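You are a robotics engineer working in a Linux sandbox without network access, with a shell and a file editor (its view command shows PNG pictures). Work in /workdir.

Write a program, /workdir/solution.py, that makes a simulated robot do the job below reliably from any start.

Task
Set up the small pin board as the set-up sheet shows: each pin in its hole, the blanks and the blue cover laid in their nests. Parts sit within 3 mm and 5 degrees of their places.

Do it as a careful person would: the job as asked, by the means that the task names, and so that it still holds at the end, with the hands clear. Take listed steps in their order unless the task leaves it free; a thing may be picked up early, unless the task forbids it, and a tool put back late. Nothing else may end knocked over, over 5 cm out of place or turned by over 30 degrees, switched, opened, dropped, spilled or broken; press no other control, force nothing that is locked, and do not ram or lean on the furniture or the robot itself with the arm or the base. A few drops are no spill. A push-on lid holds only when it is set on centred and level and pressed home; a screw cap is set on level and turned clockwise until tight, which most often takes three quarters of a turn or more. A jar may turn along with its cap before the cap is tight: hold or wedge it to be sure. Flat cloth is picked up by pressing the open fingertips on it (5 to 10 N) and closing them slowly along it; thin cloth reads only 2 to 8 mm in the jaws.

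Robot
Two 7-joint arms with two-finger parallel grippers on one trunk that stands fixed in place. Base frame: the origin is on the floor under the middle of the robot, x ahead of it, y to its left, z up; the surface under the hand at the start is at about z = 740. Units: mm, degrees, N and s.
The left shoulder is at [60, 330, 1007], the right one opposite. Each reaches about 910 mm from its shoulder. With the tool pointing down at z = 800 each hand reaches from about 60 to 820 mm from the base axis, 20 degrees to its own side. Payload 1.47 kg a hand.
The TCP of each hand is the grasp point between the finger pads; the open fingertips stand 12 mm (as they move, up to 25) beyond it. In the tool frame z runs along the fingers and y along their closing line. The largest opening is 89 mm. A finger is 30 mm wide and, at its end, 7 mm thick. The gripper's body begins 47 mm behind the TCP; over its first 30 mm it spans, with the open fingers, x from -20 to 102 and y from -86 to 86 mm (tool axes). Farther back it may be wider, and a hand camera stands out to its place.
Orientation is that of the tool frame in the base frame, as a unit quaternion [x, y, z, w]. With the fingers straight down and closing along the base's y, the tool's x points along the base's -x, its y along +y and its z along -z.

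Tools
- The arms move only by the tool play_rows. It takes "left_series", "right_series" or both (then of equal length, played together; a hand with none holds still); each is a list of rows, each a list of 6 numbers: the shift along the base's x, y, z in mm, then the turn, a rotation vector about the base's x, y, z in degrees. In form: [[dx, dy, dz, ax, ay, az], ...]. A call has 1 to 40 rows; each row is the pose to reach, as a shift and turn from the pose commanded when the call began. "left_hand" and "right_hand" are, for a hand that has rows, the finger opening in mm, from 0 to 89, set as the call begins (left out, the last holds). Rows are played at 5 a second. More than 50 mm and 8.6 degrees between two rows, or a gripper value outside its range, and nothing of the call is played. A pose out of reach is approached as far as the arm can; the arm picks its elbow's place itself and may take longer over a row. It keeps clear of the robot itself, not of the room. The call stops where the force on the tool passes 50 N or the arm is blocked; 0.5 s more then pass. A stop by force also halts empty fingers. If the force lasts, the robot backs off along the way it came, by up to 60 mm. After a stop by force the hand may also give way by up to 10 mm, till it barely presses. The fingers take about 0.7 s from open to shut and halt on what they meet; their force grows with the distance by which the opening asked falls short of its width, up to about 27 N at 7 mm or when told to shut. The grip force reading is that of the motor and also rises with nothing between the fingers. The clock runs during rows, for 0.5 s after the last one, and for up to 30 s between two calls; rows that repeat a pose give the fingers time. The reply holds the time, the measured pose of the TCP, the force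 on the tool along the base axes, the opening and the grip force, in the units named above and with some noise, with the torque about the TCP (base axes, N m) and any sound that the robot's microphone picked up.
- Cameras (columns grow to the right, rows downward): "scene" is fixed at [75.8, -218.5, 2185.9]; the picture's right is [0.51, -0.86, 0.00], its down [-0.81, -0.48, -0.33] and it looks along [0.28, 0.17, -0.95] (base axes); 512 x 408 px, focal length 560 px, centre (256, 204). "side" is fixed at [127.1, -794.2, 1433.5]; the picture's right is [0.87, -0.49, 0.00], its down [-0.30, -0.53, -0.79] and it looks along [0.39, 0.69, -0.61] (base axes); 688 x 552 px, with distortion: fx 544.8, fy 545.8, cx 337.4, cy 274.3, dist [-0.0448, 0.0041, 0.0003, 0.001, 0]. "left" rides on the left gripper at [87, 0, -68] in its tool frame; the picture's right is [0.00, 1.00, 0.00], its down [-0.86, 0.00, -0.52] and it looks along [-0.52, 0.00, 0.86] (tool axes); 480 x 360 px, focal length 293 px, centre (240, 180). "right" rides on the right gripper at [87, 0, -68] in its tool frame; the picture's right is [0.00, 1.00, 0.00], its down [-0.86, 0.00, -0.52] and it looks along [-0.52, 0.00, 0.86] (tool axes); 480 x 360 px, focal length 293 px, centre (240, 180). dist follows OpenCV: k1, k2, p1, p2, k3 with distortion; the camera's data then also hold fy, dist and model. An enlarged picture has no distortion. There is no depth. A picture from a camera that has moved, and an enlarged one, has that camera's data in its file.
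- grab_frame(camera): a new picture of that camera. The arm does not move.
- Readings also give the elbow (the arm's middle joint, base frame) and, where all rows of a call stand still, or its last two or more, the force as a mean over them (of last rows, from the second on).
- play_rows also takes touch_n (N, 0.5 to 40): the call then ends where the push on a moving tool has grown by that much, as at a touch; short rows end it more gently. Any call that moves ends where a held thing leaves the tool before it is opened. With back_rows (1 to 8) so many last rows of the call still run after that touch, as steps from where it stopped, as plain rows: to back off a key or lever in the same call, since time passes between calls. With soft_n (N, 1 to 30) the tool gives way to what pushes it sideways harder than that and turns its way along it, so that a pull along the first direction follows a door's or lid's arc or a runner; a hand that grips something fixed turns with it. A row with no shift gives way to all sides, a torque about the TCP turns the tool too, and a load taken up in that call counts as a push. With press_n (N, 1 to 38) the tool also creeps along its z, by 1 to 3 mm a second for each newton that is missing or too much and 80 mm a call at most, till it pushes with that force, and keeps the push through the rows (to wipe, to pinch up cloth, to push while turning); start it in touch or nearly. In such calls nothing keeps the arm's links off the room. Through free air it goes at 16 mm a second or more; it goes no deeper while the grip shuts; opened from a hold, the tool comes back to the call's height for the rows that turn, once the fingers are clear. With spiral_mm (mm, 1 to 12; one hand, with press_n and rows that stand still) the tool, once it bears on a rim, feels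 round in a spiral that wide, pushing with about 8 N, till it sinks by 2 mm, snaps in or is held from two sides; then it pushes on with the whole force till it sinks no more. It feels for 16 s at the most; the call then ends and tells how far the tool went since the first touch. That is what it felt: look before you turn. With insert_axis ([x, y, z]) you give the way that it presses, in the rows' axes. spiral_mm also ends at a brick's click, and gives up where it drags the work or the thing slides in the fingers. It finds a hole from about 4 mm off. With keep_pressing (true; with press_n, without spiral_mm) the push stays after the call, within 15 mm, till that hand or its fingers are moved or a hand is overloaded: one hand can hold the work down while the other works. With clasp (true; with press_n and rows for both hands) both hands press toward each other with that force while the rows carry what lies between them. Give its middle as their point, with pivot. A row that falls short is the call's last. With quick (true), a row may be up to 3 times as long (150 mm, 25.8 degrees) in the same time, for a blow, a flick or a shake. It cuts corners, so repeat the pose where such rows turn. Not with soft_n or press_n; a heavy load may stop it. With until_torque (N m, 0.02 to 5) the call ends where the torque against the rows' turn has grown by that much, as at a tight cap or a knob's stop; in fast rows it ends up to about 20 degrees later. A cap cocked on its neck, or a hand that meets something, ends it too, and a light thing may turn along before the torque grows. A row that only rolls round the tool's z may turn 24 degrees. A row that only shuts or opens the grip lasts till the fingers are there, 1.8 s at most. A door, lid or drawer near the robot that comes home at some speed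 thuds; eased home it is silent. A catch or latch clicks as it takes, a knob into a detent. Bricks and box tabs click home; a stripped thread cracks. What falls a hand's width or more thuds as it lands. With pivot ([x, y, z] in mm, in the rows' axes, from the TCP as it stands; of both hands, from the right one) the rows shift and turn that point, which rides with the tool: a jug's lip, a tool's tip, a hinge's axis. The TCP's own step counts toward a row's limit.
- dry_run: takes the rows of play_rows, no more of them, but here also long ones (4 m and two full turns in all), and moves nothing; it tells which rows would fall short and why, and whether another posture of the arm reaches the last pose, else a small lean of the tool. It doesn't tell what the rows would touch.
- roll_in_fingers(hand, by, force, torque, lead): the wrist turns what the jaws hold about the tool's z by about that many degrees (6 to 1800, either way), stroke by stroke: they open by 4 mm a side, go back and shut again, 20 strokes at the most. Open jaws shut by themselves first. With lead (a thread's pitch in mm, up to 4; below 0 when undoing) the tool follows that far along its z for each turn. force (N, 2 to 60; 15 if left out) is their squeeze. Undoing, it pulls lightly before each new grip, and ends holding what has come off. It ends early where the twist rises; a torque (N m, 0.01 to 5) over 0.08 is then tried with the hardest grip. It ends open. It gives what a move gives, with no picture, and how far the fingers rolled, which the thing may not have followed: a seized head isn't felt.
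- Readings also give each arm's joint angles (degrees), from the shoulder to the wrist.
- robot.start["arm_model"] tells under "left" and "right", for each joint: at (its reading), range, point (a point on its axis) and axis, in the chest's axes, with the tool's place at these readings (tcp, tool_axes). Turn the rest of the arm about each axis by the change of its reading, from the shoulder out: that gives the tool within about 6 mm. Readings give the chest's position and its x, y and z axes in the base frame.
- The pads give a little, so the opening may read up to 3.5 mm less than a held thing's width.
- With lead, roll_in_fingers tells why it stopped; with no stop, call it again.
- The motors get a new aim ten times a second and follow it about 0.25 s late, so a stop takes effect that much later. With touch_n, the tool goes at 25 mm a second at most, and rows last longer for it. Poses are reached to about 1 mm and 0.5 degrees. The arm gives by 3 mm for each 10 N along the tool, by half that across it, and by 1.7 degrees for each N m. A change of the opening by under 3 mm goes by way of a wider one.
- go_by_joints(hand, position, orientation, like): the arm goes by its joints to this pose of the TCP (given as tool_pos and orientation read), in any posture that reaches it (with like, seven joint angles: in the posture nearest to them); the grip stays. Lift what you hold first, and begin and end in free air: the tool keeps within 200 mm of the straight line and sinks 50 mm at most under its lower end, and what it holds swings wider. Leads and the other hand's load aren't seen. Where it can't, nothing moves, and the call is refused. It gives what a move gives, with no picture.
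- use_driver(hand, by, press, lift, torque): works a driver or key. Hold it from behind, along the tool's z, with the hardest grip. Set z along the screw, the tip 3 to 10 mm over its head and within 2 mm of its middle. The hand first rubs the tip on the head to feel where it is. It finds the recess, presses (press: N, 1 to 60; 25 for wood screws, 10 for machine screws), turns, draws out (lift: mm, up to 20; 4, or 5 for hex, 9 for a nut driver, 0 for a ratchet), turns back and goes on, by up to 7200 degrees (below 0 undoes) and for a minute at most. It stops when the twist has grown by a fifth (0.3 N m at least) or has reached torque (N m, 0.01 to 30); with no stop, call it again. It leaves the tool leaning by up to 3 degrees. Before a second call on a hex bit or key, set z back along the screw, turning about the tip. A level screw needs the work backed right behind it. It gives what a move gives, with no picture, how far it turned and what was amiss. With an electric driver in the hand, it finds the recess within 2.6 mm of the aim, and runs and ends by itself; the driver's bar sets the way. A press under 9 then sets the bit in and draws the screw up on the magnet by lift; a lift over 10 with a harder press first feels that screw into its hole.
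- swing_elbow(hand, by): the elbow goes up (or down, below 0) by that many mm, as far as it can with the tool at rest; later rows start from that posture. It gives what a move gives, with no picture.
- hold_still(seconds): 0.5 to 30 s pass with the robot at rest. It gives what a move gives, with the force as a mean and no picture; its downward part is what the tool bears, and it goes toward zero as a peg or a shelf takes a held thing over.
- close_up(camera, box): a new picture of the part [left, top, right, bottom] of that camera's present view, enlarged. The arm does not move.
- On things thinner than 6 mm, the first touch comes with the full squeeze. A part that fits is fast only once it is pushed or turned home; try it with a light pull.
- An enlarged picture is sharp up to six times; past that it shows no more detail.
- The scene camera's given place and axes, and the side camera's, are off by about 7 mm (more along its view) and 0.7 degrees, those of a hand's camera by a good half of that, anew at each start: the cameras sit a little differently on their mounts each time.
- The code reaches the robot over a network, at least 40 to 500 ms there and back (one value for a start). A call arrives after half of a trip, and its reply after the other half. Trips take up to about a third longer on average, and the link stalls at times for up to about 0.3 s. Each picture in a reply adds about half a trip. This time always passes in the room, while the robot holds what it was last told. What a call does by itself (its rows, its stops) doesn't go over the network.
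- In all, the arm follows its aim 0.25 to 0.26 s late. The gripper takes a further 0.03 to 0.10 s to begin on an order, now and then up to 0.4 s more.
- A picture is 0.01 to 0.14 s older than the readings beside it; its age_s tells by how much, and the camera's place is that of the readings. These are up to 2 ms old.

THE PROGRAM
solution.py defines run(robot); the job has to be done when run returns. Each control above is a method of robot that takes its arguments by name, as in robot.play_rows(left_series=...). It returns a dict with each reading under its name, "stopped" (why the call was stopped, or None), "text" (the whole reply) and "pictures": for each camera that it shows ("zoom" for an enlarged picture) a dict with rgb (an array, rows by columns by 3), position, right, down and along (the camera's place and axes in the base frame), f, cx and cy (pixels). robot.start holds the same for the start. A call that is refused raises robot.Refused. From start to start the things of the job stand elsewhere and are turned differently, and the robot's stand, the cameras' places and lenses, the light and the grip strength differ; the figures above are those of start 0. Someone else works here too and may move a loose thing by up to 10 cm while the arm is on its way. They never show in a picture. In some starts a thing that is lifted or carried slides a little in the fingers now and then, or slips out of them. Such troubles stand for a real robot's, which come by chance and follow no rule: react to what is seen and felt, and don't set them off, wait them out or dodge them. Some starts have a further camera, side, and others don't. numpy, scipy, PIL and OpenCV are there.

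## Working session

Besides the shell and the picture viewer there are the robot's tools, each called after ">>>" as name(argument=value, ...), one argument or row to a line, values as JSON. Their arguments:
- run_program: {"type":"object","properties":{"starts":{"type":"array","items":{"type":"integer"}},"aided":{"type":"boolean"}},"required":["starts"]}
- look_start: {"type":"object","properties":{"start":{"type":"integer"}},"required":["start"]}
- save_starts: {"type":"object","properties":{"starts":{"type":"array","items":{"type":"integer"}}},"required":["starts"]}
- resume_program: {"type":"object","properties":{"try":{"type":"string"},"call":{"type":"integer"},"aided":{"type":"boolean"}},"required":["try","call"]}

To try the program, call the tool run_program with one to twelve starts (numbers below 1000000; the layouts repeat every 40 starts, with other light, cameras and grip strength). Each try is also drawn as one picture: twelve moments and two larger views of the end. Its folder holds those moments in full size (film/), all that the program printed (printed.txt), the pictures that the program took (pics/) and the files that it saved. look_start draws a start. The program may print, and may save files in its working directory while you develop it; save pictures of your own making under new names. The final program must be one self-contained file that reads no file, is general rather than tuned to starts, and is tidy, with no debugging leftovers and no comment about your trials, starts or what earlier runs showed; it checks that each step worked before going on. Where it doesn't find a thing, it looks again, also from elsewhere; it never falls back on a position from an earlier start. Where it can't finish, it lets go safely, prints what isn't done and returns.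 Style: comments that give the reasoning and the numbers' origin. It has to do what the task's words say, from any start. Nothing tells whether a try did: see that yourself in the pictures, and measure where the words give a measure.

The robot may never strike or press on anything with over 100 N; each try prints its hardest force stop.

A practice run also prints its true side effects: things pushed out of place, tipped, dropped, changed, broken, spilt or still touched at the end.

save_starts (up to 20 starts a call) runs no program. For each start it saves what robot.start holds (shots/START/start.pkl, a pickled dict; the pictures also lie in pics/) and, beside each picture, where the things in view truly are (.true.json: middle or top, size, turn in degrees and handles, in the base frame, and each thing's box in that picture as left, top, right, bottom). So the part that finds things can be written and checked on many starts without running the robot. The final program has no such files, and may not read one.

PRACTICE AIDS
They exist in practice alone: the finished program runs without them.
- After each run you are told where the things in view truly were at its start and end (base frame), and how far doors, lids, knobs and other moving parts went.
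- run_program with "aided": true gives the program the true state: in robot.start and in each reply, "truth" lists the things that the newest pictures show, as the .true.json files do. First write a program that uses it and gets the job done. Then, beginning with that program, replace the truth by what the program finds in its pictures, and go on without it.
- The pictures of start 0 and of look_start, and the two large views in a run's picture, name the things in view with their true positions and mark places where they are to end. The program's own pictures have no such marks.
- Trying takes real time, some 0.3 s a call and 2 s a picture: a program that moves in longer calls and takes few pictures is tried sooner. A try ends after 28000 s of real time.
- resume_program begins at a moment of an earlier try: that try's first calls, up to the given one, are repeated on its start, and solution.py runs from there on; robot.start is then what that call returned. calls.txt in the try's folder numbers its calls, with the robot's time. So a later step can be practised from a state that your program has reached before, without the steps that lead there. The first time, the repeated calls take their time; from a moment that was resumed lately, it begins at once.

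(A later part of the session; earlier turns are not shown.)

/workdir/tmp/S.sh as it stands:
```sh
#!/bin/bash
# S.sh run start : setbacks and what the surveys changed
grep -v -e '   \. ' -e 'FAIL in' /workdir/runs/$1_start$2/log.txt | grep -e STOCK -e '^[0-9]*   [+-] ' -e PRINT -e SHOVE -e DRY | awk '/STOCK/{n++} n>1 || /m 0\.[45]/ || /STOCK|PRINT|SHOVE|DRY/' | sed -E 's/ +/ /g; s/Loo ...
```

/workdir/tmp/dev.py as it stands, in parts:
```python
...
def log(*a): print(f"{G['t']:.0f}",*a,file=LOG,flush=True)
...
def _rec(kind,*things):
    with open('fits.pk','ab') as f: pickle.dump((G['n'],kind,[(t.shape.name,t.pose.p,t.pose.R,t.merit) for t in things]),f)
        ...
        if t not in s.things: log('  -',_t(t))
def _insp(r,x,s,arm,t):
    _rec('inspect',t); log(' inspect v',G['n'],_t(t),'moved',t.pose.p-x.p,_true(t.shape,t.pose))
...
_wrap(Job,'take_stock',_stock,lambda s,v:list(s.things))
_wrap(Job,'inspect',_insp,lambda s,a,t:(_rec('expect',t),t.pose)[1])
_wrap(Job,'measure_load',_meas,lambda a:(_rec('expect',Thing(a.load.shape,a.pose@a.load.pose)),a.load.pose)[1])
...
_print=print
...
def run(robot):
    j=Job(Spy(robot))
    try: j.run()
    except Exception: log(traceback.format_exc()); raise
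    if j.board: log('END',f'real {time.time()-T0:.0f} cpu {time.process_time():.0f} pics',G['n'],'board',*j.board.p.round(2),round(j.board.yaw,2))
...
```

>>> run_program(
  starts=[74,104,106,115,42,45,48,52,55,58],
  aided=true,
)

```text
start 74: the program crashed; ended at 708 s after 433 calls; force stops 0; side effects: none; picture: runs/025_start74/film.png
truly, at the start (base frame, mm): nest pin middle [322.0, 472.0, 771.0], turned -66.0 degrees; nest pin middle [293.0, 13.0, 771.0], turned 21.0 degrees; nest pin middle [369.0, 481.0, 771.0], turned -1.0 degrees; nest pin middle [561.0, 239.0, 771.0], turned -178.0 degrees; nest pin middle [319.0, 191.0, 771.0], turned -118.0 degrees; nest pin middle [314.0, 79.0, 771.0], turned 66.0 degrees; nest pin middle [421.0, 489.0, 771.0], turned -66.0 degrees; nest pin middle [621.0, 149.0, 771.0], turned -53.0 degrees; nest pin middle [571.0, 423.0, 771.0], turned 57.0 degrees; nest pin middle [262.0, 364.0, 771.0], turned -6.0 degrees; nest pin middle [362.0, 200.0, 771.0], turned -167.0 degrees; strip blank middle [363.0, -287.0, 761.0], turned -112.0 degrees; strip blank middle [511.0, -347.0, 761.0], turned -112.0 degrees; notched blank middle [437.0, -317.0, 761.0], turned -112.0 degrees; notched blank middle [585.0, -377.0, 761.0], turned -112.0 degrees; pierced blank middle [626.0, 294.0, 761.0], turned -92.0 degrees
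truly, at the end (base frame, mm): nest pin middle [571.0, 64.0, 778.0], turned -60.0 degrees; nest pin middle [539.0, -32.0, 778.0], turned 15.0 degrees; nest pin middle [571.0, 128.0, 778.0], turned -16.0 degrees; nest pin middle [411.0, 160.0, 778.0], turned -179.0 degrees; nest pin middle [571.0, -128.0, 778.0], turned -112.0 degrees; nest pin middle [571.0, -64.0, 778.0], turned 66.0 degrees; nest pin middle [443.0, 128.0, 778.0], turned -104.0 degrees; nest pin middle [443.0, 64.0, 778.0], turned -53.0 degrees; nest pin middle [539.0, 160.0, 778.0], turned 57.0 degrees; nest pin middle [411.0, -128.0, 778.0], turned -6.0 degrees; nest pin middle [411.0, -32.0, 778.0], turned -168.0 degrees; strip blank middle [502.0, 35.0, 761.0], turned -89.0 degrees; strip blank middle [511.0, -347.0, 761.0], turned -112.0 degrees; notched blank middle [437.0, -317.0, 761.0], turned -112.0 degrees; notched blank middle [585.0, -377.0, 761.0], turned -112.0 degrees; pierced blank middle [626.0, 294.0, 761.0], turned -92.0 degrees
pin slipped out of fingers
strip blank slipped out of fingers
Traceback (most recent call last):
  File "solution.py", line 1724, in run
    try: j.run()
         ~~~~~^^
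  File "solution.py", line 1634, in run
    self.advance(empty[0], loose)
    ~~~~~~~~~~~~^^^^^^^^^^^^^^^^^
  File "solution.py", line 1683, in f
    try: r=o(*a,**k)
           ~^^^^^^^^
  File "solution.py", line 1613, in advance
    return action()
  File "solution.py", line 1683, in f
    try: r=o(*a,**k)
           ~^^^^^^^^
  File "solution.py", line 1540, in shove
    self.inspect(arm, thing, 1.3 * shift)       # a pin may roll on
    ~~~~~~~~~~~~^^^^^^^^^^^^^^^^^^^^^^^^^
  File "solution.py", line 1682, in f
    x=pre(*a,**k) if pre else None
      ~~~^^^^^^^^
TypeError: <lambda>() takes 3 positional arguments but 4 were given

start 104: the program crashed; ended at 551 s after 272 calls; force stops 0; side effects: none; picture: runs/025_start104/film.png
truly, at the start (base frame, mm): nest pin middle [351.0, -31.0, 771.0], turned -28.0 degrees; nest pin middle [537.0, 260.0, 771.0], turned -86.0 degrees; nest pin middle [657.0, 25.0, 771.0], turned 67.0 degrees; nest pin middle [475.0, 336.0, 771.0], turned -60.0 degrees; nest pin middle [492.0, 250.0, 771.0], turned 3.0 degrees; nest pin middle [436.0, 22.0, 767.0], turned -7.0 degrees; nest pin middle [339.0, -304.0, 771.0], turned 3.0 degrees; nest pin middle [345.0, -194.0, 771.0], turned -70.0 degrees; nest pin middle [320.0, 149.0, 771.0], turned -132.0 degrees; nest pin middle [514.0, 22.0, 748.0], turned 24.0 degrees; nest pin middle [558.0, 42.0, 748.0], turned -91.0 degrees; strip blank middle [340.0, -460.0, 761.0], turned -93.0 degrees; strip blank middle [499.0, -470.0, 761.0], turned -93.0 degrees; notched blank middle [419.0, -465.0, 761.0], turned -93.0 degrees; notched blank middle [579.0, -474.0, 761.0], turned -93.0 degrees; pierced blank middle [646.0, 140.0, 761.0], turned -81.0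 degrees
truly, at the end (base frame, mm): nest pin middle [621.0, -328.0, 778.0], turned -29.0 degrees; nest pin middle [621.0, -136.0, 778.0], turned -94.0 degrees; nest pin middle [493.0, -72.0, 778.0], turned 57.0 degrees; nest pin middle [621.0, -72.0, 778.0], turned -61.0 degrees; nest pin middle [461.0, -40.0, 778.0], turned -21.0 degrees; nest pin middle [589.0, -40.0, 778.0], turned -81.0 degrees; nest pin middle [589.0, -232.0, 778.0], turned 9.0 degrees; nest pin middle [621.0, -264.0, 778.0], turned -70.0 degrees; nest pin middle [493.0, -136.0, 778.0], turned -131.0 degrees; nest pin middle [514.0, 22.0, 748.0], turned 24.0 degrees; nest pin middle [557.0, 34.0, 748.0], turned -91.0 degrees; strip blank middle [340.0, -460.0, 761.0], turned -93.0 degrees; strip blank middle [499.0, -470.0, 761.0], turned -93.0 degrees; notched blank middle [419.0, -465.0, 761.0], turned -93.0 degrees; notched blank middle [579.0, -474.0, 761.0], turned -93.0 degrees; pierced blank middle [646.0, 140.0, 761.0], turned -81.0 degrees
Traceback (most recent call last):
  File "solution.py", line 1724, in run
    try: j.run()
         ~~~~~^^
  File "solution.py", line 1634, in run
    self.advance(empty[0], loose)
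    ~~~~~~~~~~~~^^^^^^^^^^^^^^^^^
  File "solution.py", line 1683, in f
    try: r=o(*a,**k)
           ~^^^^^^^^
  File "solution.py", line 1613, in advance
    return action()
  File "solution.py", line 1683, in f
    try: r=o(*a,**k)
           ~^^^^^^^^
  File "solution.py", line 1540, in shove
    self.inspect(arm, thing, 1.3 * shift)       # a pin may roll on
    ~~~~~~~~~~~~^^^^^^^^^^^^^^^^^^^^^^^^^
  File "solution.py", line 1682, in f
    x=pre(*a,**k) if pre else None
      ~~~^^^^^^^^
TypeError: <lambda>() takes 3 positional arguments but 4 were given

start 106: the program crashed; ended at 505 s after 290 calls; force stops 0; side effects: none; picture: runs/025_start106/film.png
truly, at the start (base frame, mm): nest pin middle [425.0, -40.0, 778.0], turned -118.0 degrees; nest pin middle [403.0, 24.0, 748.0], turned 4.0 degrees; nest pin middle [275.0, -184.0, 771.0], turned 0.0 degrees; nest pin middle [249.0, -99.0, 771.0], turned -129.0 degrees; nest pin middle [260.0, -40.0, 771.0], turned -18.0 degrees; nest pin middle [308.0, 260.0, 771.0], turned -48.0 degrees; nest pin middle [591.0, 166.0, 771.0], turned -56.0 degrees; nest pin middle [603.0, -61.0, 771.0], turned 1.0 degrees; nest pin middle [596.0, -8.0, 771.0], turned -145.0 degrees; nest pin middle [498.0, 261.0, 771.0], turned 175.0 degrees; nest pin middle [562.0, 238.0, 771.0], turned 83.0 degrees; strip blank middle [293.0, -513.0, 761.0], turned -103.0 degrees; strip blank middle [449.0, -548.0, 761.0], turned -103.0 degrees; notched blank middle [371.0, -531.0, 761.0], turned -103.0 degrees; notched blank middle [527.0, -566.0, 761.0], turned -103.0 degrees; pierced blank middle [526.0, 96.0, 761.0], turned -88.0 degrees
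truly, at the end (base frame, mm): nest pin middle [361.0, -232.0, 778.0], turned -118.0 degrees; nest pin middle [409.0, 25.0, 748.0], turned 4.0 degrees; nest pin middle [489.0, -232.0, 778.0], turned -5.0 degrees; nest pin middle [521.0, -264.0, 778.0], turned -135.0 degrees; nest pin middle [521.0, -328.0, 778.0], turned -24.0 degrees; nest pin middle [361.0, -40.0, 778.0], turned -48.0 degrees; nest pin middle [521.0, -136.0, 778.0], turned -51.0 degrees; nest pin middle [393.0, -136.0, 778.0], turned -5.0 degrees; nest pin middle [393.0, -72.0, 778.0], turned -145.0 degrees; nest pin middle [521.0, -72.0, 778.0], turned 175.0 degrees; nest pin middle [489.0, -40.0, 778.0], turned 84.0 degrees; strip blank middle [293.0, -513.0, 761.0], turned -103.0 degrees; strip blank middle [449.0, -548.0, 761.0], turned -103.0 degrees; notched blank middle [371.0, -531.0, 761.0], turned -103.0 degrees; notched blank middle [527.0, -566.0, 761.0], turned -103.0 degrees; pierced blank middle [526.0, 96.0, 761.0], turned -88.0 degrees
Traceback (most recent call last):
  File "solution.py", line 1724, in run
    try: j.run()
         ~~~~~^^
  File "solution.py", line 1634, in run
    self.advance(empty[0], loose)
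    ~~~~~~~~~~~~^^^^^^^^^^^^^^^^^
  File "solution.py", line 1683, in f
    try: r=o(*a,**k)
           ~^^^^^^^^
  File "solution.py", line 1613, in advance
    return action()
  File "solution.py", line 1683, in f
    try: r=o(*a,**k)
           ~^^^^^^^^
  File "solution.py", line 1540, in shove
    self.inspect(arm, thing, 1.3 * shift)       # a pin may roll on
    ~~~~~~~~~~~~^^^^^^^^^^^^^^^^^^^^^^^^^
  File "solution.py", line 1682, in f
    x=pre(*a,**k) if pre else None
      ~~~^^^^^^^^
TypeError: <lambda>() takes 3 positional arguments but 4 were given

start 115: the program crashed; ended at 1048 s after 541 calls; force stops 0; side effects: none; picture: runs/025_start115/film.png
truly, at the start (base frame, mm): nest pin middle [584.0, 140.0, 771.0], turned -140.0 degrees; nest pin middle [388.0, 48.0, 771.0], turned -20.0 degrees; nest pin middle [590.0, 189.0, 771.0], turned 55.0 degrees; nest pin middle [415.0, 94.0, 771.0], turned -79.0 degrees; nest pin middle [729.0, 217.0, 771.0], turned 90.0 degrees; nest pin middle [371.0, 233.0, 771.0], turned -55.0 degrees; nest pin middle [744.0, 67.0, 771.0], turned -32.0 degrees; nest pin middle [419.0, 354.0, 771.0], turned -66.0 degrees; nest pin middle [752.0, 161.0, 771.0], turned -41.0 degrees; nest pin middle [505.0, 372.0, 771.0], turned -151.0 degrees; nest pin middle [682.0, 345.0, 771.0], turned 21.0 degrees; strip blank middle [421.0, -363.0, 761.0], turned -116.0 degrees; strip blank middle [565.0, -433.0, 761.0], turned -116.0 degrees; notched blank middle [493.0, -398.0, 761.0], turned -116.0 degrees; notched blank middle [637.0, -468.0, 761.0], turned -116.0 degrees; pierced blank middle [670.0, 225.0, 761.0], turned -89.0 degrees
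truly, at the end (base frame, mm): nest pin middle [671.0, -228.0, 778.0], turned -153.0 degrees; nest pin middle [639.0, -132.0, 778.0], turned -26.0 degrees; nest pin middle [511.0, -132.0, 778.0], turned 49.0 degrees; nest pin middle [671.0, -164.0, 778.0], turned -92.0 degrees; nest pin middle [671.0, 28.0, 778.0], turned 79.0 degrees; nest pin middle [620.0, -158.0, 768.0], turned 41.0 degrees; nest pin middle [543.0, 28.0, 778.0], turned -26.0 degrees; nest pin middle [543.0, -36.0, 778.0], turned 90.0 degrees; nest pin middle [671.0, -36.0, 778.0], turned -46.0 degrees; nest pin middle [511.0, 60.0, 778.0], turned -160.0 degrees; nest pin middle [639.0, 60.0, 778.0], turned 15.0 degrees; strip blank middle [421.0, -363.0, 761.0], turned -116.0 degrees; strip blank middle [565.0, -433.0, 761.0], turned -116.0 degrees; notched blank middle [493.0, -398.0, 761.0], turned -116.0 degrees; notched blank middle [637.0, -468.0, 761.0], turned -116.0 degrees; pierced blank middle [670.0, 225.0, 761.0], turned -89.0 degrees
pin slipped out of fingers
pin slipped out of fingers
pin does not sit right in fingers
pin is not where it was
Traceback (most recent call last):
  File "solution.py", line 1724, in run
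    try: j.run()
         ~~~~~^^
  File "solution.py", line 1634, in run
    self.advance(empty[0], loose)
    ~~~~~~~~~~~~^^^^^^^^^^^^^^^^^
  File "solution.py", line 1683, in f
    try: r=o(*a,**k)
           ~^^^^^^^^
  File "solution.py", line 1613, in advance
    return action()
  File "solution.py", line 1683, in f
    try: r=o(*a,**k)
           ~^^^^^^^^
  File "solution.py", line 1540, in shove
    self.inspect(arm, thing, 1.3 * shift)       # a pin may roll on
    ~~~~~~~~~~~~^^^^^^^^^^^^^^^^^^^^^^^^^
  File "solution.py", line 1682, in f
    x=pre(*a,**k) if pre else None
      ~~~^^^^^^^^
TypeError: <lambda>() takes 3 positional arguments but 4 were given

start 42: the program crashed; ended at 615 s after 372 calls; force stops 0; side effects: none; picture: runs/025_start42/film.png
truly, at the start (base frame, mm): nest pin middle [368.0, 32.0, 771.0], turned -168.0 degrees; nest pin middle [404.0, 58.0, 771.0], turned -94.0 degrees; nest pin middle [521.0, 258.0, 771.0], turned -84.0 degrees; nest pin middle [696.0, -29.0, 771.0], turned 111.0 degrees; nest pin middle [389.0, -97.0, 771.0], turned 80.0 degrees; nest pin middle [334.0, -16.0, 771.0], turned 148.0 degrees; nest pin middle [619.0, 291.0, 771.0], turned 82.0 degrees; nest pin middle [385.0, -159.0, 771.0], turned 50.0 degrees; nest pin middle [344.0, -63.0, 771.0], turned 5.0 degrees; nest pin middle [425.0, 308.0, 771.0], turned 175.0 degrees; nest pin middle [387.0, 326.0, 771.0], turned -5.0 degrees; strip blank middle [357.0, -473.0, 761.0], turned -76.0 degrees; strip blank middle [512.0, -435.0, 761.0], turned -76.0 degrees; notched blank middle [435.0, -454.0, 761.0], turned -76.0 degrees; notched blank middle [590.0, -416.0, 761.0], turned -76.0 degrees; pierced blank middle [639.0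, 153.0, 761.0], turned -91.0 degrees
truly, at the end (base frame, mm): nest pin middle [493.0, -86.0, 778.0], turned -161.0 degrees; nest pin middle [493.0, -22.0, 778.0], turned -94.0 degrees; nest pin middle [621.0, -22.0, 778.0], turned -78.0 degrees; nest pin middle [572.0, 95.0, 748.0], turned -69.0 degrees; nest pin middle [621.0, -278.0, 778.0], turned 86.0 degrees; nest pin middle [461.0, -182.0, 778.0], turned 148.0 degrees; nest pin middle [589.0, 10.0, 778.0], turned 88.0 degrees; nest pin middle [589.0, -182.0, 778.0], turned 57.0 degrees; nest pin middle [621.0, -215.0, 778.0], turned 11.0 degrees; nest pin middle [621.0, -86.0, 778.0], turned 171.0 degrees; nest pin middle [461.0, 10.0, 778.0], turned -14.0 degrees; strip blank middle [357.0, -473.0, 761.0], turned -76.0 degrees; strip blank middle [512.0, -435.0, 761.0], turned -76.0 degrees; notched blank middle [435.0, -454.0, 761.0], turned -76.0 degrees; notched blank middle [590.0, -416.0, 761.0], turned -76.0 degrees; pierced blank middle [639.0, 153.0, 761.0], turned -91.0 degrees
pin is not where it was
Traceback (most recent call last):
  File "solution.py", line 1724, in run
    try: j.run()
         ~~~~~^^
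  File "solution.py", line 1634, in run
    self.advance(empty[0], loose)
    ~~~~~~~~~~~~^^^^^^^^^^^^^^^^^
  File "solution.py", line 1683, in f
    try: r=o(*a,**k)
           ~^^^^^^^^
  File "solution.py", line 1613, in advance
    return action()
  File "solution.py", line 1683, in f
    try: r=o(*a,**k)
           ~^^^^^^^^
  File "solution.py", line 1540, in shove
    self.inspect(arm, thing, 1.3 * shift)       # a pin may roll on
    ~~~~~~~~~~~~^^^^^^^^^^^^^^^^^^^^^^^^^
  File "solution.py", line 1682, in f
    x=pre(*a,**k) if pre else None
      ~~~^^^^^^^^
TypeError: <lambda>() takes 3 positional arguments but 4 were given

start 45: the program ran to its end; ended at 1041 s after 615 calls; force stops 0; side effects: none; picture: runs/025_start45/film.png
truly, at the start (base frame, mm): nest pin middle [283.0, 415.0, 771.0], turned -167.0 degrees; nest pin middle [475.0, 179.0, 771.0], turned -26.0 degrees; nest pin middle [292.0, -43.0, 771.0], turned -21.0 degrees; nest pin middle [280.0, 136.0, 771.0], turned 18.0 degrees; nest pin middle [447.0, 409.0, 771.0], turned 169.0 degrees; nest pin middle [639.0, 119.0, 771.0], turned -123.0 degrees; nest pin middle [324.0, 142.0, 771.0], turned -93.0 degrees; nest pin middle [338.0, -14.0, 771.0], turned -48.0 degrees; nest pin middle [636.0, 160.0, 771.0], turned 4.0 degrees; nest pin middle [549.0, 156.0, 771.0], turned -41.0 degrees; nest pin middle [651.0, 287.0, 771.0], turned -7.0 degrees; strip blank middle [338.0, -401.0, 761.0], turned -98.0 degrees; strip blank middle [496.0, -424.0, 761.0], turned -98.0 degrees; notched blank middle [417.0, -413.0, 761.0], turned -98.0 degrees; notched blank middle [575.0, -436.0, 761.0], turned -98.0 degrees; pierced blank middle [566.0, 251.0, 761.0], turned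 -89.0 degrees
truly, at the end (base frame, mm): nest pin middle [571.0, 14.0, 778.0], turned -142.0 degrees; nest pin middle [411.0, -178.0, 778.0], turned -26.0 degrees; nest pin middle [539.0, -82.0, 778.0], turned -14.0 degrees; nest pin middle [571.0, -178.0, 778.0], turned 11.0 degrees; nest pin middle [571.0, 78.0, 778.0], turned 169.0 degrees; nest pin middle [443.0, 78.0, 778.0], turned -157.0 degrees; nest pin middle [411.0, -82.0, 778.0], turned -114.0 degrees; nest pin middle [571.0, -114.0, 778.0], turned -42.0 degrees; nest pin middle [411.0, 110.0, 778.0], turned -27.0 degrees; nest pin middle [443.0, 14.0, 778.0], turned -48.0 degrees; nest pin middle [539.0, 110.0, 778.0], turned -1.0 degrees; strip blank middle [539.0, 42.0, 763.0], turned -91.0 degrees; strip blank middle [539.0, 41.0, 761.0], turned -90.0 degrees; notched blank middle [539.0, -142.0, 763.0], turned -90.0 degrees; notched blank middle [539.0, -142.0, 761.0], turned -90.0 degrees; pierced blank middle [411.0, -130.0, 761.0], turned -90.0 degrees
notched blank slipped out of fingers
notched blank slipped out of fingers
The board is set up.

start 48: the program crashed; ended at 751 s after 449 calls; force stops 0; side effects: none; picture: runs/025_start48/film.png
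truly, at the start (base frame, mm): nest pin middle [266.0, -90.0, 771.0], turned 141.0 degrees; nest pin middle [312.0, 26.0, 771.0], turned 3.0 degrees; nest pin middle [437.0, 428.0, 771.0], turned -130.0 degrees; nest pin middle [637.0, -42.0, 771.0], turned 45.0 degrees; nest pin middle [270.0, 298.0, 771.0], turned 111.0 degrees; nest pin middle [353.0, 377.0, 771.0], turned -1.0 degrees; nest pin middle [544.0, 337.0, 771.0], turned -45.0 degrees; nest pin middle [496.0, 117.0, 771.0], turned -177.0 degrees; nest pin middle [483.0, 301.0, 771.0], turned 109.0 degrees; nest pin middle [615.0, 60.0, 771.0], turned 143.0 degrees; nest pin middle [315.0, 69.0, 771.0], turned -88.0 degrees; strip blank middle [374.0, -383.0, 761.0], turned -104.0 degrees; strip blank middle [529.0, -422.0, 761.0], turned -104.0 degrees; notched blank middle [452.0, -403.0, 761.0], turned -104.0 degrees; notched blank middle [607.0, -442.0, 761.0], turned -104.0 degrees; pierced blank middle [575.0, 244.0, 761.0], turned -80.0 degrees
truly, at the end (base frame, mm): nest pin middle [539.0, -132.0, 778.0], turned 135.0 degrees; nest pin middle [571.0, -164.0, 778.0], turned -6.0 degrees; nest pin middle [539.0, 60.0, 778.0], turned -124.0 degrees; nest pin middle [411.0, -228.0, 778.0], turned 52.0 degrees; nest pin middle [443.0, -36.0, 778.0], turned 111.0 degrees; nest pin middle [571.0, -36.0, 778.0], turned -66.0 degrees; nest pin middle [571.0, 28.0, 778.0], turned -45.0 degrees; nest pin middle [411.0, -132.0, 778.0], turned -176.0 degrees; nest pin middle [411.0, 60.0, 778.0], turned 88.0 degrees; nest pin middle [443.0, 28.0, 778.0], turned 119.0 degrees; nest pin middle [571.0, -228.0, 778.0], turned -77.0 degrees; strip blank middle [492.0, -9.0, 761.0], turned -91.0 degrees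; strip blank middle [529.0, -422.0, 761.0], turned -104.0 degrees; notched blank middle [452.0, -403.0, 761.0], turned -104.0 degrees; notched blank middle [607.0, -442.0, 761.0], turned -104.0 degrees; pierced blank middle [575.0, 244.0, 761.0], turned -80.0 degrees
pin slipped out of fingers
strip blank slipped out of fingers
Traceback (most recent call last):
  File "solution.py", line 1724, in run
    try: j.run()
         ~~~~~^^
  File "solution.py", line 1634, in run
    self.advance(empty[0], loose)
    ~~~~~~~~~~~~^^^^^^^^^^^^^^^^^
  File "solution.py", line 1683, in f
    try: r=o(*a,**k)
           ~^^^^^^^^
  File "solution.py", line 1613, in advance
    return action()
  File "solution.py", line 1683, in f
    try: r=o(*a,**k)
           ~^^^^^^^^
  File "solution.py", line 1540, in shove
    self.inspect(arm, thing, 1.3 * shift)       # a pin may roll on
    ~~~~~~~~~~~~^^^^^^^^^^^^^^^^^^^^^^^^^
  File "solution.py", line 1682, in f
    x=pre(*a,**k) if pre else None
      ~~~^^^^^^^^
TypeError: <lambda>() takes 3 positional arguments but 4 were given

start 52: the program crashed; ended at 1144 s after 568 calls; force stops 0; side effects: none; picture: runs/025_start52/film.png
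truly, at the start (base frame, mm): nest pin middle [394.0, 84.0, 771.0], turned 136.0 degrees; nest pin middle [543.0, 46.0, 778.0], turned -151.0 degrees; nest pin middle [565.0, 340.0, 771.0], turned 8.0 degrees; nest pin middle [392.0, -124.0, 771.0], turned 161.0 degrees; nest pin middle [436.0, 390.0, 771.0], turned -159.0 degrees; nest pin middle [517.0, 155.0, 771.0], turned 119.0 degrees; nest pin middle [415.0, -38.0, 771.0], turned 145.0 degrees; nest pin middle [369.0, 172.0, 771.0], turned 177.0 degrees; nest pin middle [598.0, 379.0, 771.0], turned -124.0 degrees; nest pin middle [435.0, 24.0, 771.0], turned 28.0 degrees; nest pin middle [737.0, 132.0, 771.0], turned -7.0 degrees; strip blank middle [403.0, -415.0, 761.0], turned -74.0 degrees; strip blank middle [556.0, -370.0, 761.0], turned -74.0 degrees; notched blank middle [479.0, -393.0, 761.0], turned -74.0 degrees; notched blank middle [633.0, -348.0, 761.0], turned -74.0 degrees; pierced blank middle [679.0, 303.0, 761.0], turned -88.0 degrees
truly, at the end (base frame, mm): nest pin middle [511.0, -82.0, 778.0], turned 116.0 degrees; nest pin middle [543.0, 78.0, 778.0], turned -145.0 degrees; nest pin middle [671.0, 78.0, 778.0], turned -1.0 degrees; nest pin middle [639.0, -82.0, 778.0], turned 166.0 degrees; nest pin middle [511.0, 110.0, 778.0], turned -165.0 degrees; nest pin middle [543.0, 14.0, 778.0], turned 105.0 degrees; nest pin middle [671.0, -114.0, 778.0], turned 152.0 degrees; nest pin middle [511.0, -178.0, 778.0], turned -177.0 degrees; nest pin middle [639.0, 110.0, 778.0], turned -118.0 degrees; nest pin middle [671.0, -178.0, 778.0], turned -85.0 degrees; nest pin middle [671.0, 14.0, 778.0], turned -13.0 degrees; strip blank middle [427.0, -322.0, 755.0], turned -44.0 degrees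; strip blank middle [589.0, -289.0, 762.0], turned 81.0 degrees; notched blank middle [474.0, -395.0, 762.0], turned -77.0 degrees; notched blank middle [632.0, -349.0, 761.0], turned -75.0 degrees; pierced blank middle [679.0, 303.0, 761.0], turned -88.0 degrees
pin slipped out of fingers
strip blank slipped out of fingers
strip blank slipped out of fingers
fingers missed strip blank
Traceback (most recent call last):
  File "solution.py", line 1724, in run
    try: j.run()
         ~~~~~^^
  File "solution.py", line 1634, in run
    self.advance(empty[0], loose)
    ~~~~~~~~~~~~^^^^^^^^^^^^^^^^^
  File "solution.py", line 1683, in f
    try: r=o(*a,**k)
           ~^^^^^^^^
  File "solution.py", line 1613, in advance
    return action()
  File "solution.py", line 1683, in f
    try: r=o(*a,**k)
           ~^^^^^^^^
  File "solution.py", line 1540, in shove
    self.inspect(arm, thing, 1.3 * shift)       # a pin may roll on
    ~~~~~~~~~~~~^^^^^^^^^^^^^^^^^^^^^^^^^
  File "solution.py", line 1682, in f
    x=pre(*a,**k) if pre else None
      ~~~^^^^^^^^
TypeError: <lambda>() takes 3 positional arguments but 4 were given

start 55: the program crashed; ended at 1024 s after 596 calls; force stops 0; side effects: none; picture: runs/025_start55/film.png
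truly, at the start (base frame, mm): nest pin middle [293.0, 91.0, 771.0], turned -54.0 degrees; nest pin middle [417.0, 331.0, 771.0], turned 23.0 degrees; nest pin middle [286.0, 358.0, 771.0], turned -30.0 degrees; nest pin middle [276.0, 141.0, 771.0], turned -153.0 degrees; nest pin middle [476.0, 406.0, 771.0], turned 34.0 degrees; nest pin middle [278.0, 47.0, 771.0], turned -114.0 degrees; nest pin middle [537.0, 167.0, 771.0], turned 73.0 degrees; nest pin middle [280.0, 197.0, 771.0], turned 121.0 degrees; nest pin middle [326.0, -83.0, 771.0], turned 166.0 degrees; nest pin middle [538.0, 116.0, 771.0], turned 42.0 degrees; nest pin middle [336.0, 53.0, 771.0], turned 109.0 degrees; strip blank middle [386.0, -495.0, 761.0], turned -74.0 degrees; strip blank middle [540.0, -450.0, 761.0], turned -74.0 degrees; notched blank middle [463.0, -473.0, 761.0], turned -74.0 degrees; notched blank middle [616.0, -428.0, 761.0], turned -74.0 degrees; pierced blank middle [619.0, 224.0, 761.0], turned -105.0 degrees
truly, at the end (base frame, mm): nest pin middle [411.0, -132.0, 778.0], turned -54.0 degrees; nest pin middle [571.0, 28.0, 778.0], turned 24.0 degrees; nest pin middle [571.0, -36.0, 778.0], turned 26.0 degrees; nest pin middle [411.0, -228.0, 778.0], turned 27.0 degrees; nest pin middle [539.0, 60.0, 778.0], turned 35.0 degrees; nest pin middle [571.0, -164.0, 778.0], turned -124.0 degrees; nest pin middle [411.0, 60.0, 778.0], turned 55.0 degrees; nest pin middle [443.0, -36.0, 778.0], turned 122.0 degrees; nest pin middle [539.0, -132.0, 778.0], turned 166.0 degrees; nest pin middle [443.0, 28.0, 778.0], turned 147.0 degrees; nest pin middle [571.0, -228.0, 778.0], turned 103.0 degrees; strip blank middle [539.0, -9.0, 761.0], turned 90.0 degrees; strip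 blank middle [515.0, -359.0, 744.0], turned -9.0 degrees; notched blank middle [465.0, -472.0, 761.0], turned -72.0 degrees; notched blank middle [616.0, -428.0, 761.0], turned -74.0 degrees; pierced blank middle [619.0, 224.0, 761.0], turned -105.0 degrees
pin slipped out of fingers
pin slipped out of fingers
strip blank slipped out of fingers
strip blank slipped out of fingers
Traceback (most recent call last):
  File "solution.py", line 1724, in run
    try: j.run()
         ~~~~~^^
  File "solution.py", line 1634, in run
    self.advance(empty[0], loose)
    ~~~~~~~~~~~~^^^^^^^^^^^^^^^^^
  File "solution.py", line 1683, in f
    try: r=o(*a,**k)
           ~^^^^^^^^
  File "solution.py", line 1613, in advance
    return action()
  File "solution.py", line 1683, in f
    try: r=o(*a,**k)
           ~^^^^^^^^
  File "solution.py", line 1540, in shove
    self.inspect(arm, thing, 1.3 * shift)       # a pin may roll on
    ~~~~~~~~~~~~^^^^^^^^^^^^^^^^^^^^^^^^^
  File "solution.py", line 1682, in f
    x=pre(*a,**k) if pre else None
      ~~~^^^^^^^^
TypeError: <lambda>() takes 3 positional arguments but 4 were given

start 58: the program ran to its end; ended at 1557 s after 821 calls; force stops 0; side effects: none; picture: runs/025_start58/film.png
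truly, at the start (base frame, mm): nest pin middle [643.0, 62.0, 771.0], turned 167.0 degrees; nest pin middle [395.0, 16.0, 771.0], turned 28.0 degrees; nest pin middle [398.0, -80.0, 771.0], turned 61.0 degrees; nest pin middle [475.0, 335.0, 771.0], turned 153.0 degrees; nest pin middle [386.0, -38.0, 771.0], turned 23.0 degrees; nest pin middle [364.0, 197.0, 771.0], turned 96.0 degrees; nest pin middle [736.0, 11.0, 771.0], turned -28.0 degrees; nest pin middle [607.0, 76.0, 771.0], turned 101.0 degrees; nest pin middle [603.0, 303.0, 771.0], turned -98.0 degrees; nest pin middle [421.0, 118.0, 778.0], turned -32.0 degrees; nest pin middle [643.0, 265.0, 771.0], turned 75.0 degrees; strip blank middle [409.0, -455.0, 761.0], turned -99.0 degrees; strip blank middle [567.0, -480.0, 761.0], turned -99.0 degrees; notched blank middle [488.0, -467.0, 761.0], turned -99.0 degrees; notched blank middle [646.0, -492.0, 761.0], turned -99.0 degrees; pierced blank middle [711.0, 188.0, 761.0], turned -92.0 degrees
truly, at the end (base frame, mm): nest pin middle [543.0, -22.0, 778.0], turned 168.0 degrees; nest pin middle [671.0, -278.0, 778.0], turned 22.0 degrees; nest pin middle [639.0, -182.0, 778.0], turned 67.0 degrees; nest pin middle [671.0, -86.0, 778.0], turned 133.0 degrees; nest pin middle [671.0, -214.0, 778.0], turned 28.0 degrees; nest pin middle [511.0, -278.0, 778.0], turned 102.0 degrees; nest pin middle [511.0, 10.0, 778.0], turned -34.0 degrees; nest pin middle [543.0, -86.0, 778.0], turned 102.0 degrees; nest pin middle [639.0, 10.0, 778.0], turned -91.0 degrees; nest pin middle [511.0, -182.0, 778.0], turned -39.0 degrees; nest pin middle [671.0, -22.0, 778.0], turned 54.0 degrees; strip blank middle [638.0, -59.0, 763.0], turned -90.0 degrees; notched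 blank middle [635.0, -245.0, 763.0], turned -91.0 degrees; notched blank middle [639.0, -243.0, 761.0], turned -90.0 degrees; pierced blank middle [711.0, 188.0, 761.0], turned -92.0 degrees; small cover middle [624.0, 169.0, 749.0], turned -84.0 degrees
pin slipped out of fingers
no way found to place second notched blank
no way found to place second notched blank
no way found to place second notched blank
no way found to place second notched blank
no way found to place second notched blank
no way found to place second notched blank
no way found to place second notched blank
no way found to place second notched blank
no way found to place second notched blank
no way found to place second notched blank
Not done: second notched blank, pierced blank, blu
```

```bash
cd /workdir && python3 - <<'E'
s=open('tmp/dev.py').read()
s=s.replace("def _insp(r,x,s,arm,t):","def _insp(r,x,s,arm,t,*more):").replace("lambda s,a,t:(_rec('expect',t)","lambda s,a,t,*more:(_rec('expect',t)").replace("except Exception: log(traceback.format_exc()); raise","except Exception as e: log(traceback.format_exc()); _print('CRASH',repr(e)[:80])")
open('tmp/dev.py','w').write(s)
E
grep -v -e '   \. ' runs/025_start58/log.txt | grep -B7 -m1 'no way' | sed -E 's/ +/ /g' | cut -c1-160; grep -v -e '   \. ' runs/025_start42/log.txt | grep -B5 -A7 -m1 'not where' | grep -v 'FAIL in' | sed -E 's/ +/ /g' | cut -c1-160; tmp/S.sh 025 115; tmp/S.sh 025 52
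```

```text
756 held v 84 m 0.85 slid [-0. 0. 0.1] [-0.2 -0.1 0. ] err [0.1 0.2 0.1] tilt 0/1
764 inspect v 85 notched blank [ 638.6 -242.3 762. ] tilt 0 yaw -90 m 0.88 moved [-0.5 -0. 0. ] err [-0.4 0.7 1. ] tilt 0/0
764 MOVE notched blank [ 487.8 -467.6 762. ] tilt 0 yaw -99 m 0.91 -> second notched blank right cost 3.1 op 66 tilts 0 0 camz 0.0
768 inspect v 86 notched blank [ 487.5 -467.3 762. ] tilt 0 yaw -99 m 0.94 moved [-0.3 0.3 0. ] err [-0.5 -0.3 1. ] tilt 0/0
786 held v 87 m 0.81 slid [-0.2 0.2 -0.2] [0.3 0.2 0. ] err [0. 0.7 1.1] tilt 1/1
789 INDUCED
798 inspect v 88 notched blank [ 635.8 -244.6 764. ] tilt 0 yaw -91 m 0.75 moved [-3.3 -2.3 0. ] err [0.8 0.4 1. ] tilt 0/0
798 FAIL in advance no way found to place the second notched blank
333 inspect v 42 pin [387.2 326.6 771.5] tilt 0 yaw -6 m 0.66 moved [-0.1 -0. 0. ] err [0.2 0.6 0.5] tilt 0/0
349 held v 43 m 0.80 slid [-1.7 -0.1 1.5] [-0.3 0.1 0. ] err [-1.2 -0.3 -0.2] tilt 0/1
366 inspect v 44 pin [460.7 10.2 777.5] tilt 0 yaw -6 m 0.71 moved [-0.5 0.6 0. ] err [-0.3 0.2 -0.5] tilt 0/0
372 MOVE pin [697. -29.1 771.5] tilt 0 yaw 0 m 0.67 -> pin in B3 right cost 0.7 op 34.0 tilts 15 15 camz 0.3
377 inspect v 45 pin [696.6 -29.2 771.5] tilt 0 yaw 7 m 0.80 moved [-0.5 -0.1 0. ] err [ 0.6 -0.2 0.5] tilt 0/0
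395 PRINT Looking again: the pin is not where it was
442 STOCK v 47 62 17 9 real 617
442 + pin [488.4 63.3 748. ] tilt 90 yaw 21 m 0.51 err [0.4 0.3 0. ] tilt 90/90
442 MOVE pin [404.1 57.8 771.5] tilt 0 yaw 1 m 0.65 -> pin in B3 left cost 0.1 op 34.0 tilts 0 0 camz 0.0
470 inspect v 63 pin [404.1 58.4 771.5] tilt 0 yaw 1 m 0.80 moved [-0. 0.5 0. ] err [0.1 0.4 0.5] tilt 0/0
110 STOCK v 2 23 17 4
110 + pin [751.8 161.6 771.5] tilt 0 yaw -0 m 0.59 err [-0.2 0.6 0.5] tilt 0/0
110 + pin [681.5 345. 771.5] tilt 0 yaw -0 m 0.57 err [-0.5 0. 0.5] tilt 0/0
110 + pin [504.7 371.7 771.5] tilt 0 yaw 0 m 0.53 err [-0.3 -0.3 0.5] tilt 0/0
353 PRINT the pin slipped out of the fingers
407 STOCK v 40 55 17 9
407 + pin [ 625.9 -152.3 768. ] tilt 90 yaw -50 m 0.48 err [-0.1 -0.3 0. ] tilt 90/90
448 PRINT the pin slipped out of the fingers
500 STOCK v 57 72 17 9
500 + pin [630.7 111.5 748. ] tilt 90 yaw 88 m 0.62 err [ 0.7 -0.5 -9. ] tilt 90/111
568 PRINT the pin does not sit right in the fingers
624 STOCK v 75 90 17 9
624 + pin [630.4 112.5 758.9] tilt 120 yaw -92 m 0.73 err [0.4 0.5 1.9] tilt 120/112
833 PRINT the pin is not where it was
888 STOCK v 106 121 17 9
888 + pin [580.7 -43. 768. ] tilt 90 yaw 172 m 0.55 err [-0.3 0. 0. ] tilt 90/90
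1024 SHOVE pin [ 625.9 -152.3 768. ] tilt 90 yaw -50 m 0.49 right [-15.3 -12.9 0. ] [-7.6 -6.4 0. ]
123 STOCK v 2 23 17 4
123 + pin [737.1 132.6 771.5] tilt 0 yaw 0 m 0.55 err [0.1 0.6 0.5] tilt 0/0
387 PRINT the pin slipped out of the fingers
450 STOCK v 40 55 17 9
450 + pin [551. -84.8 768. ] tilt 90 yaw -108 m 0.54 err [0. 0.2 0. ] tilt 90/90
801 PRINT the strip blank slipped out of the fingers
866 STOCK v 75 90 17 9
866 + strip blank [ 588.8 -289. 762. ] tilt 0 yaw 81 m 0.86 err [-0.2 0. 0. ] tilt 0/3
901 PRINT the strip blank slipped out of the fingers
962 STOCK v 92 107 17 9
962 + strip blank [ 442. -374.9 758.6] tilt 14 yaw 144 m 0.73 err [0. 0.1 0.6] tilt 14/14
962 + notched blank [ 478.6 -392.8 763.8] tilt 12 yaw -75 m 0.55 err [ 0.6 0.2 -0.2] tilt 12/14
962 - notched blank [ 479.8 -392.6 762. ] tilt 0 yaw -74 m 0.92
1018 PRINT the fingers missed the strip blank
1084 STOCK v 110 125 17 9
1084 + strip blank [ 431.3 -366.4 755.7] tilt 15 yaw 138 m 0.81 err [ 0.3 -0.4 0.7] tilt 15/16
1084 + notched blank [ 475. -396.1 762.6] tilt 15 yaw -77 m 0.60 err [ 1. -0.1 -0.4] tilt 15/16
1084 - notched blank [ 478.6 -392.8 763.8] tilt 12 yaw -75 m 0.55
1119 SHOVE strip blank [ 431.3 -366.4 755.7] tilt 15 yaw 138 m 0.81 right [-2. 45. 0.] [-2. 45. 0.]
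```

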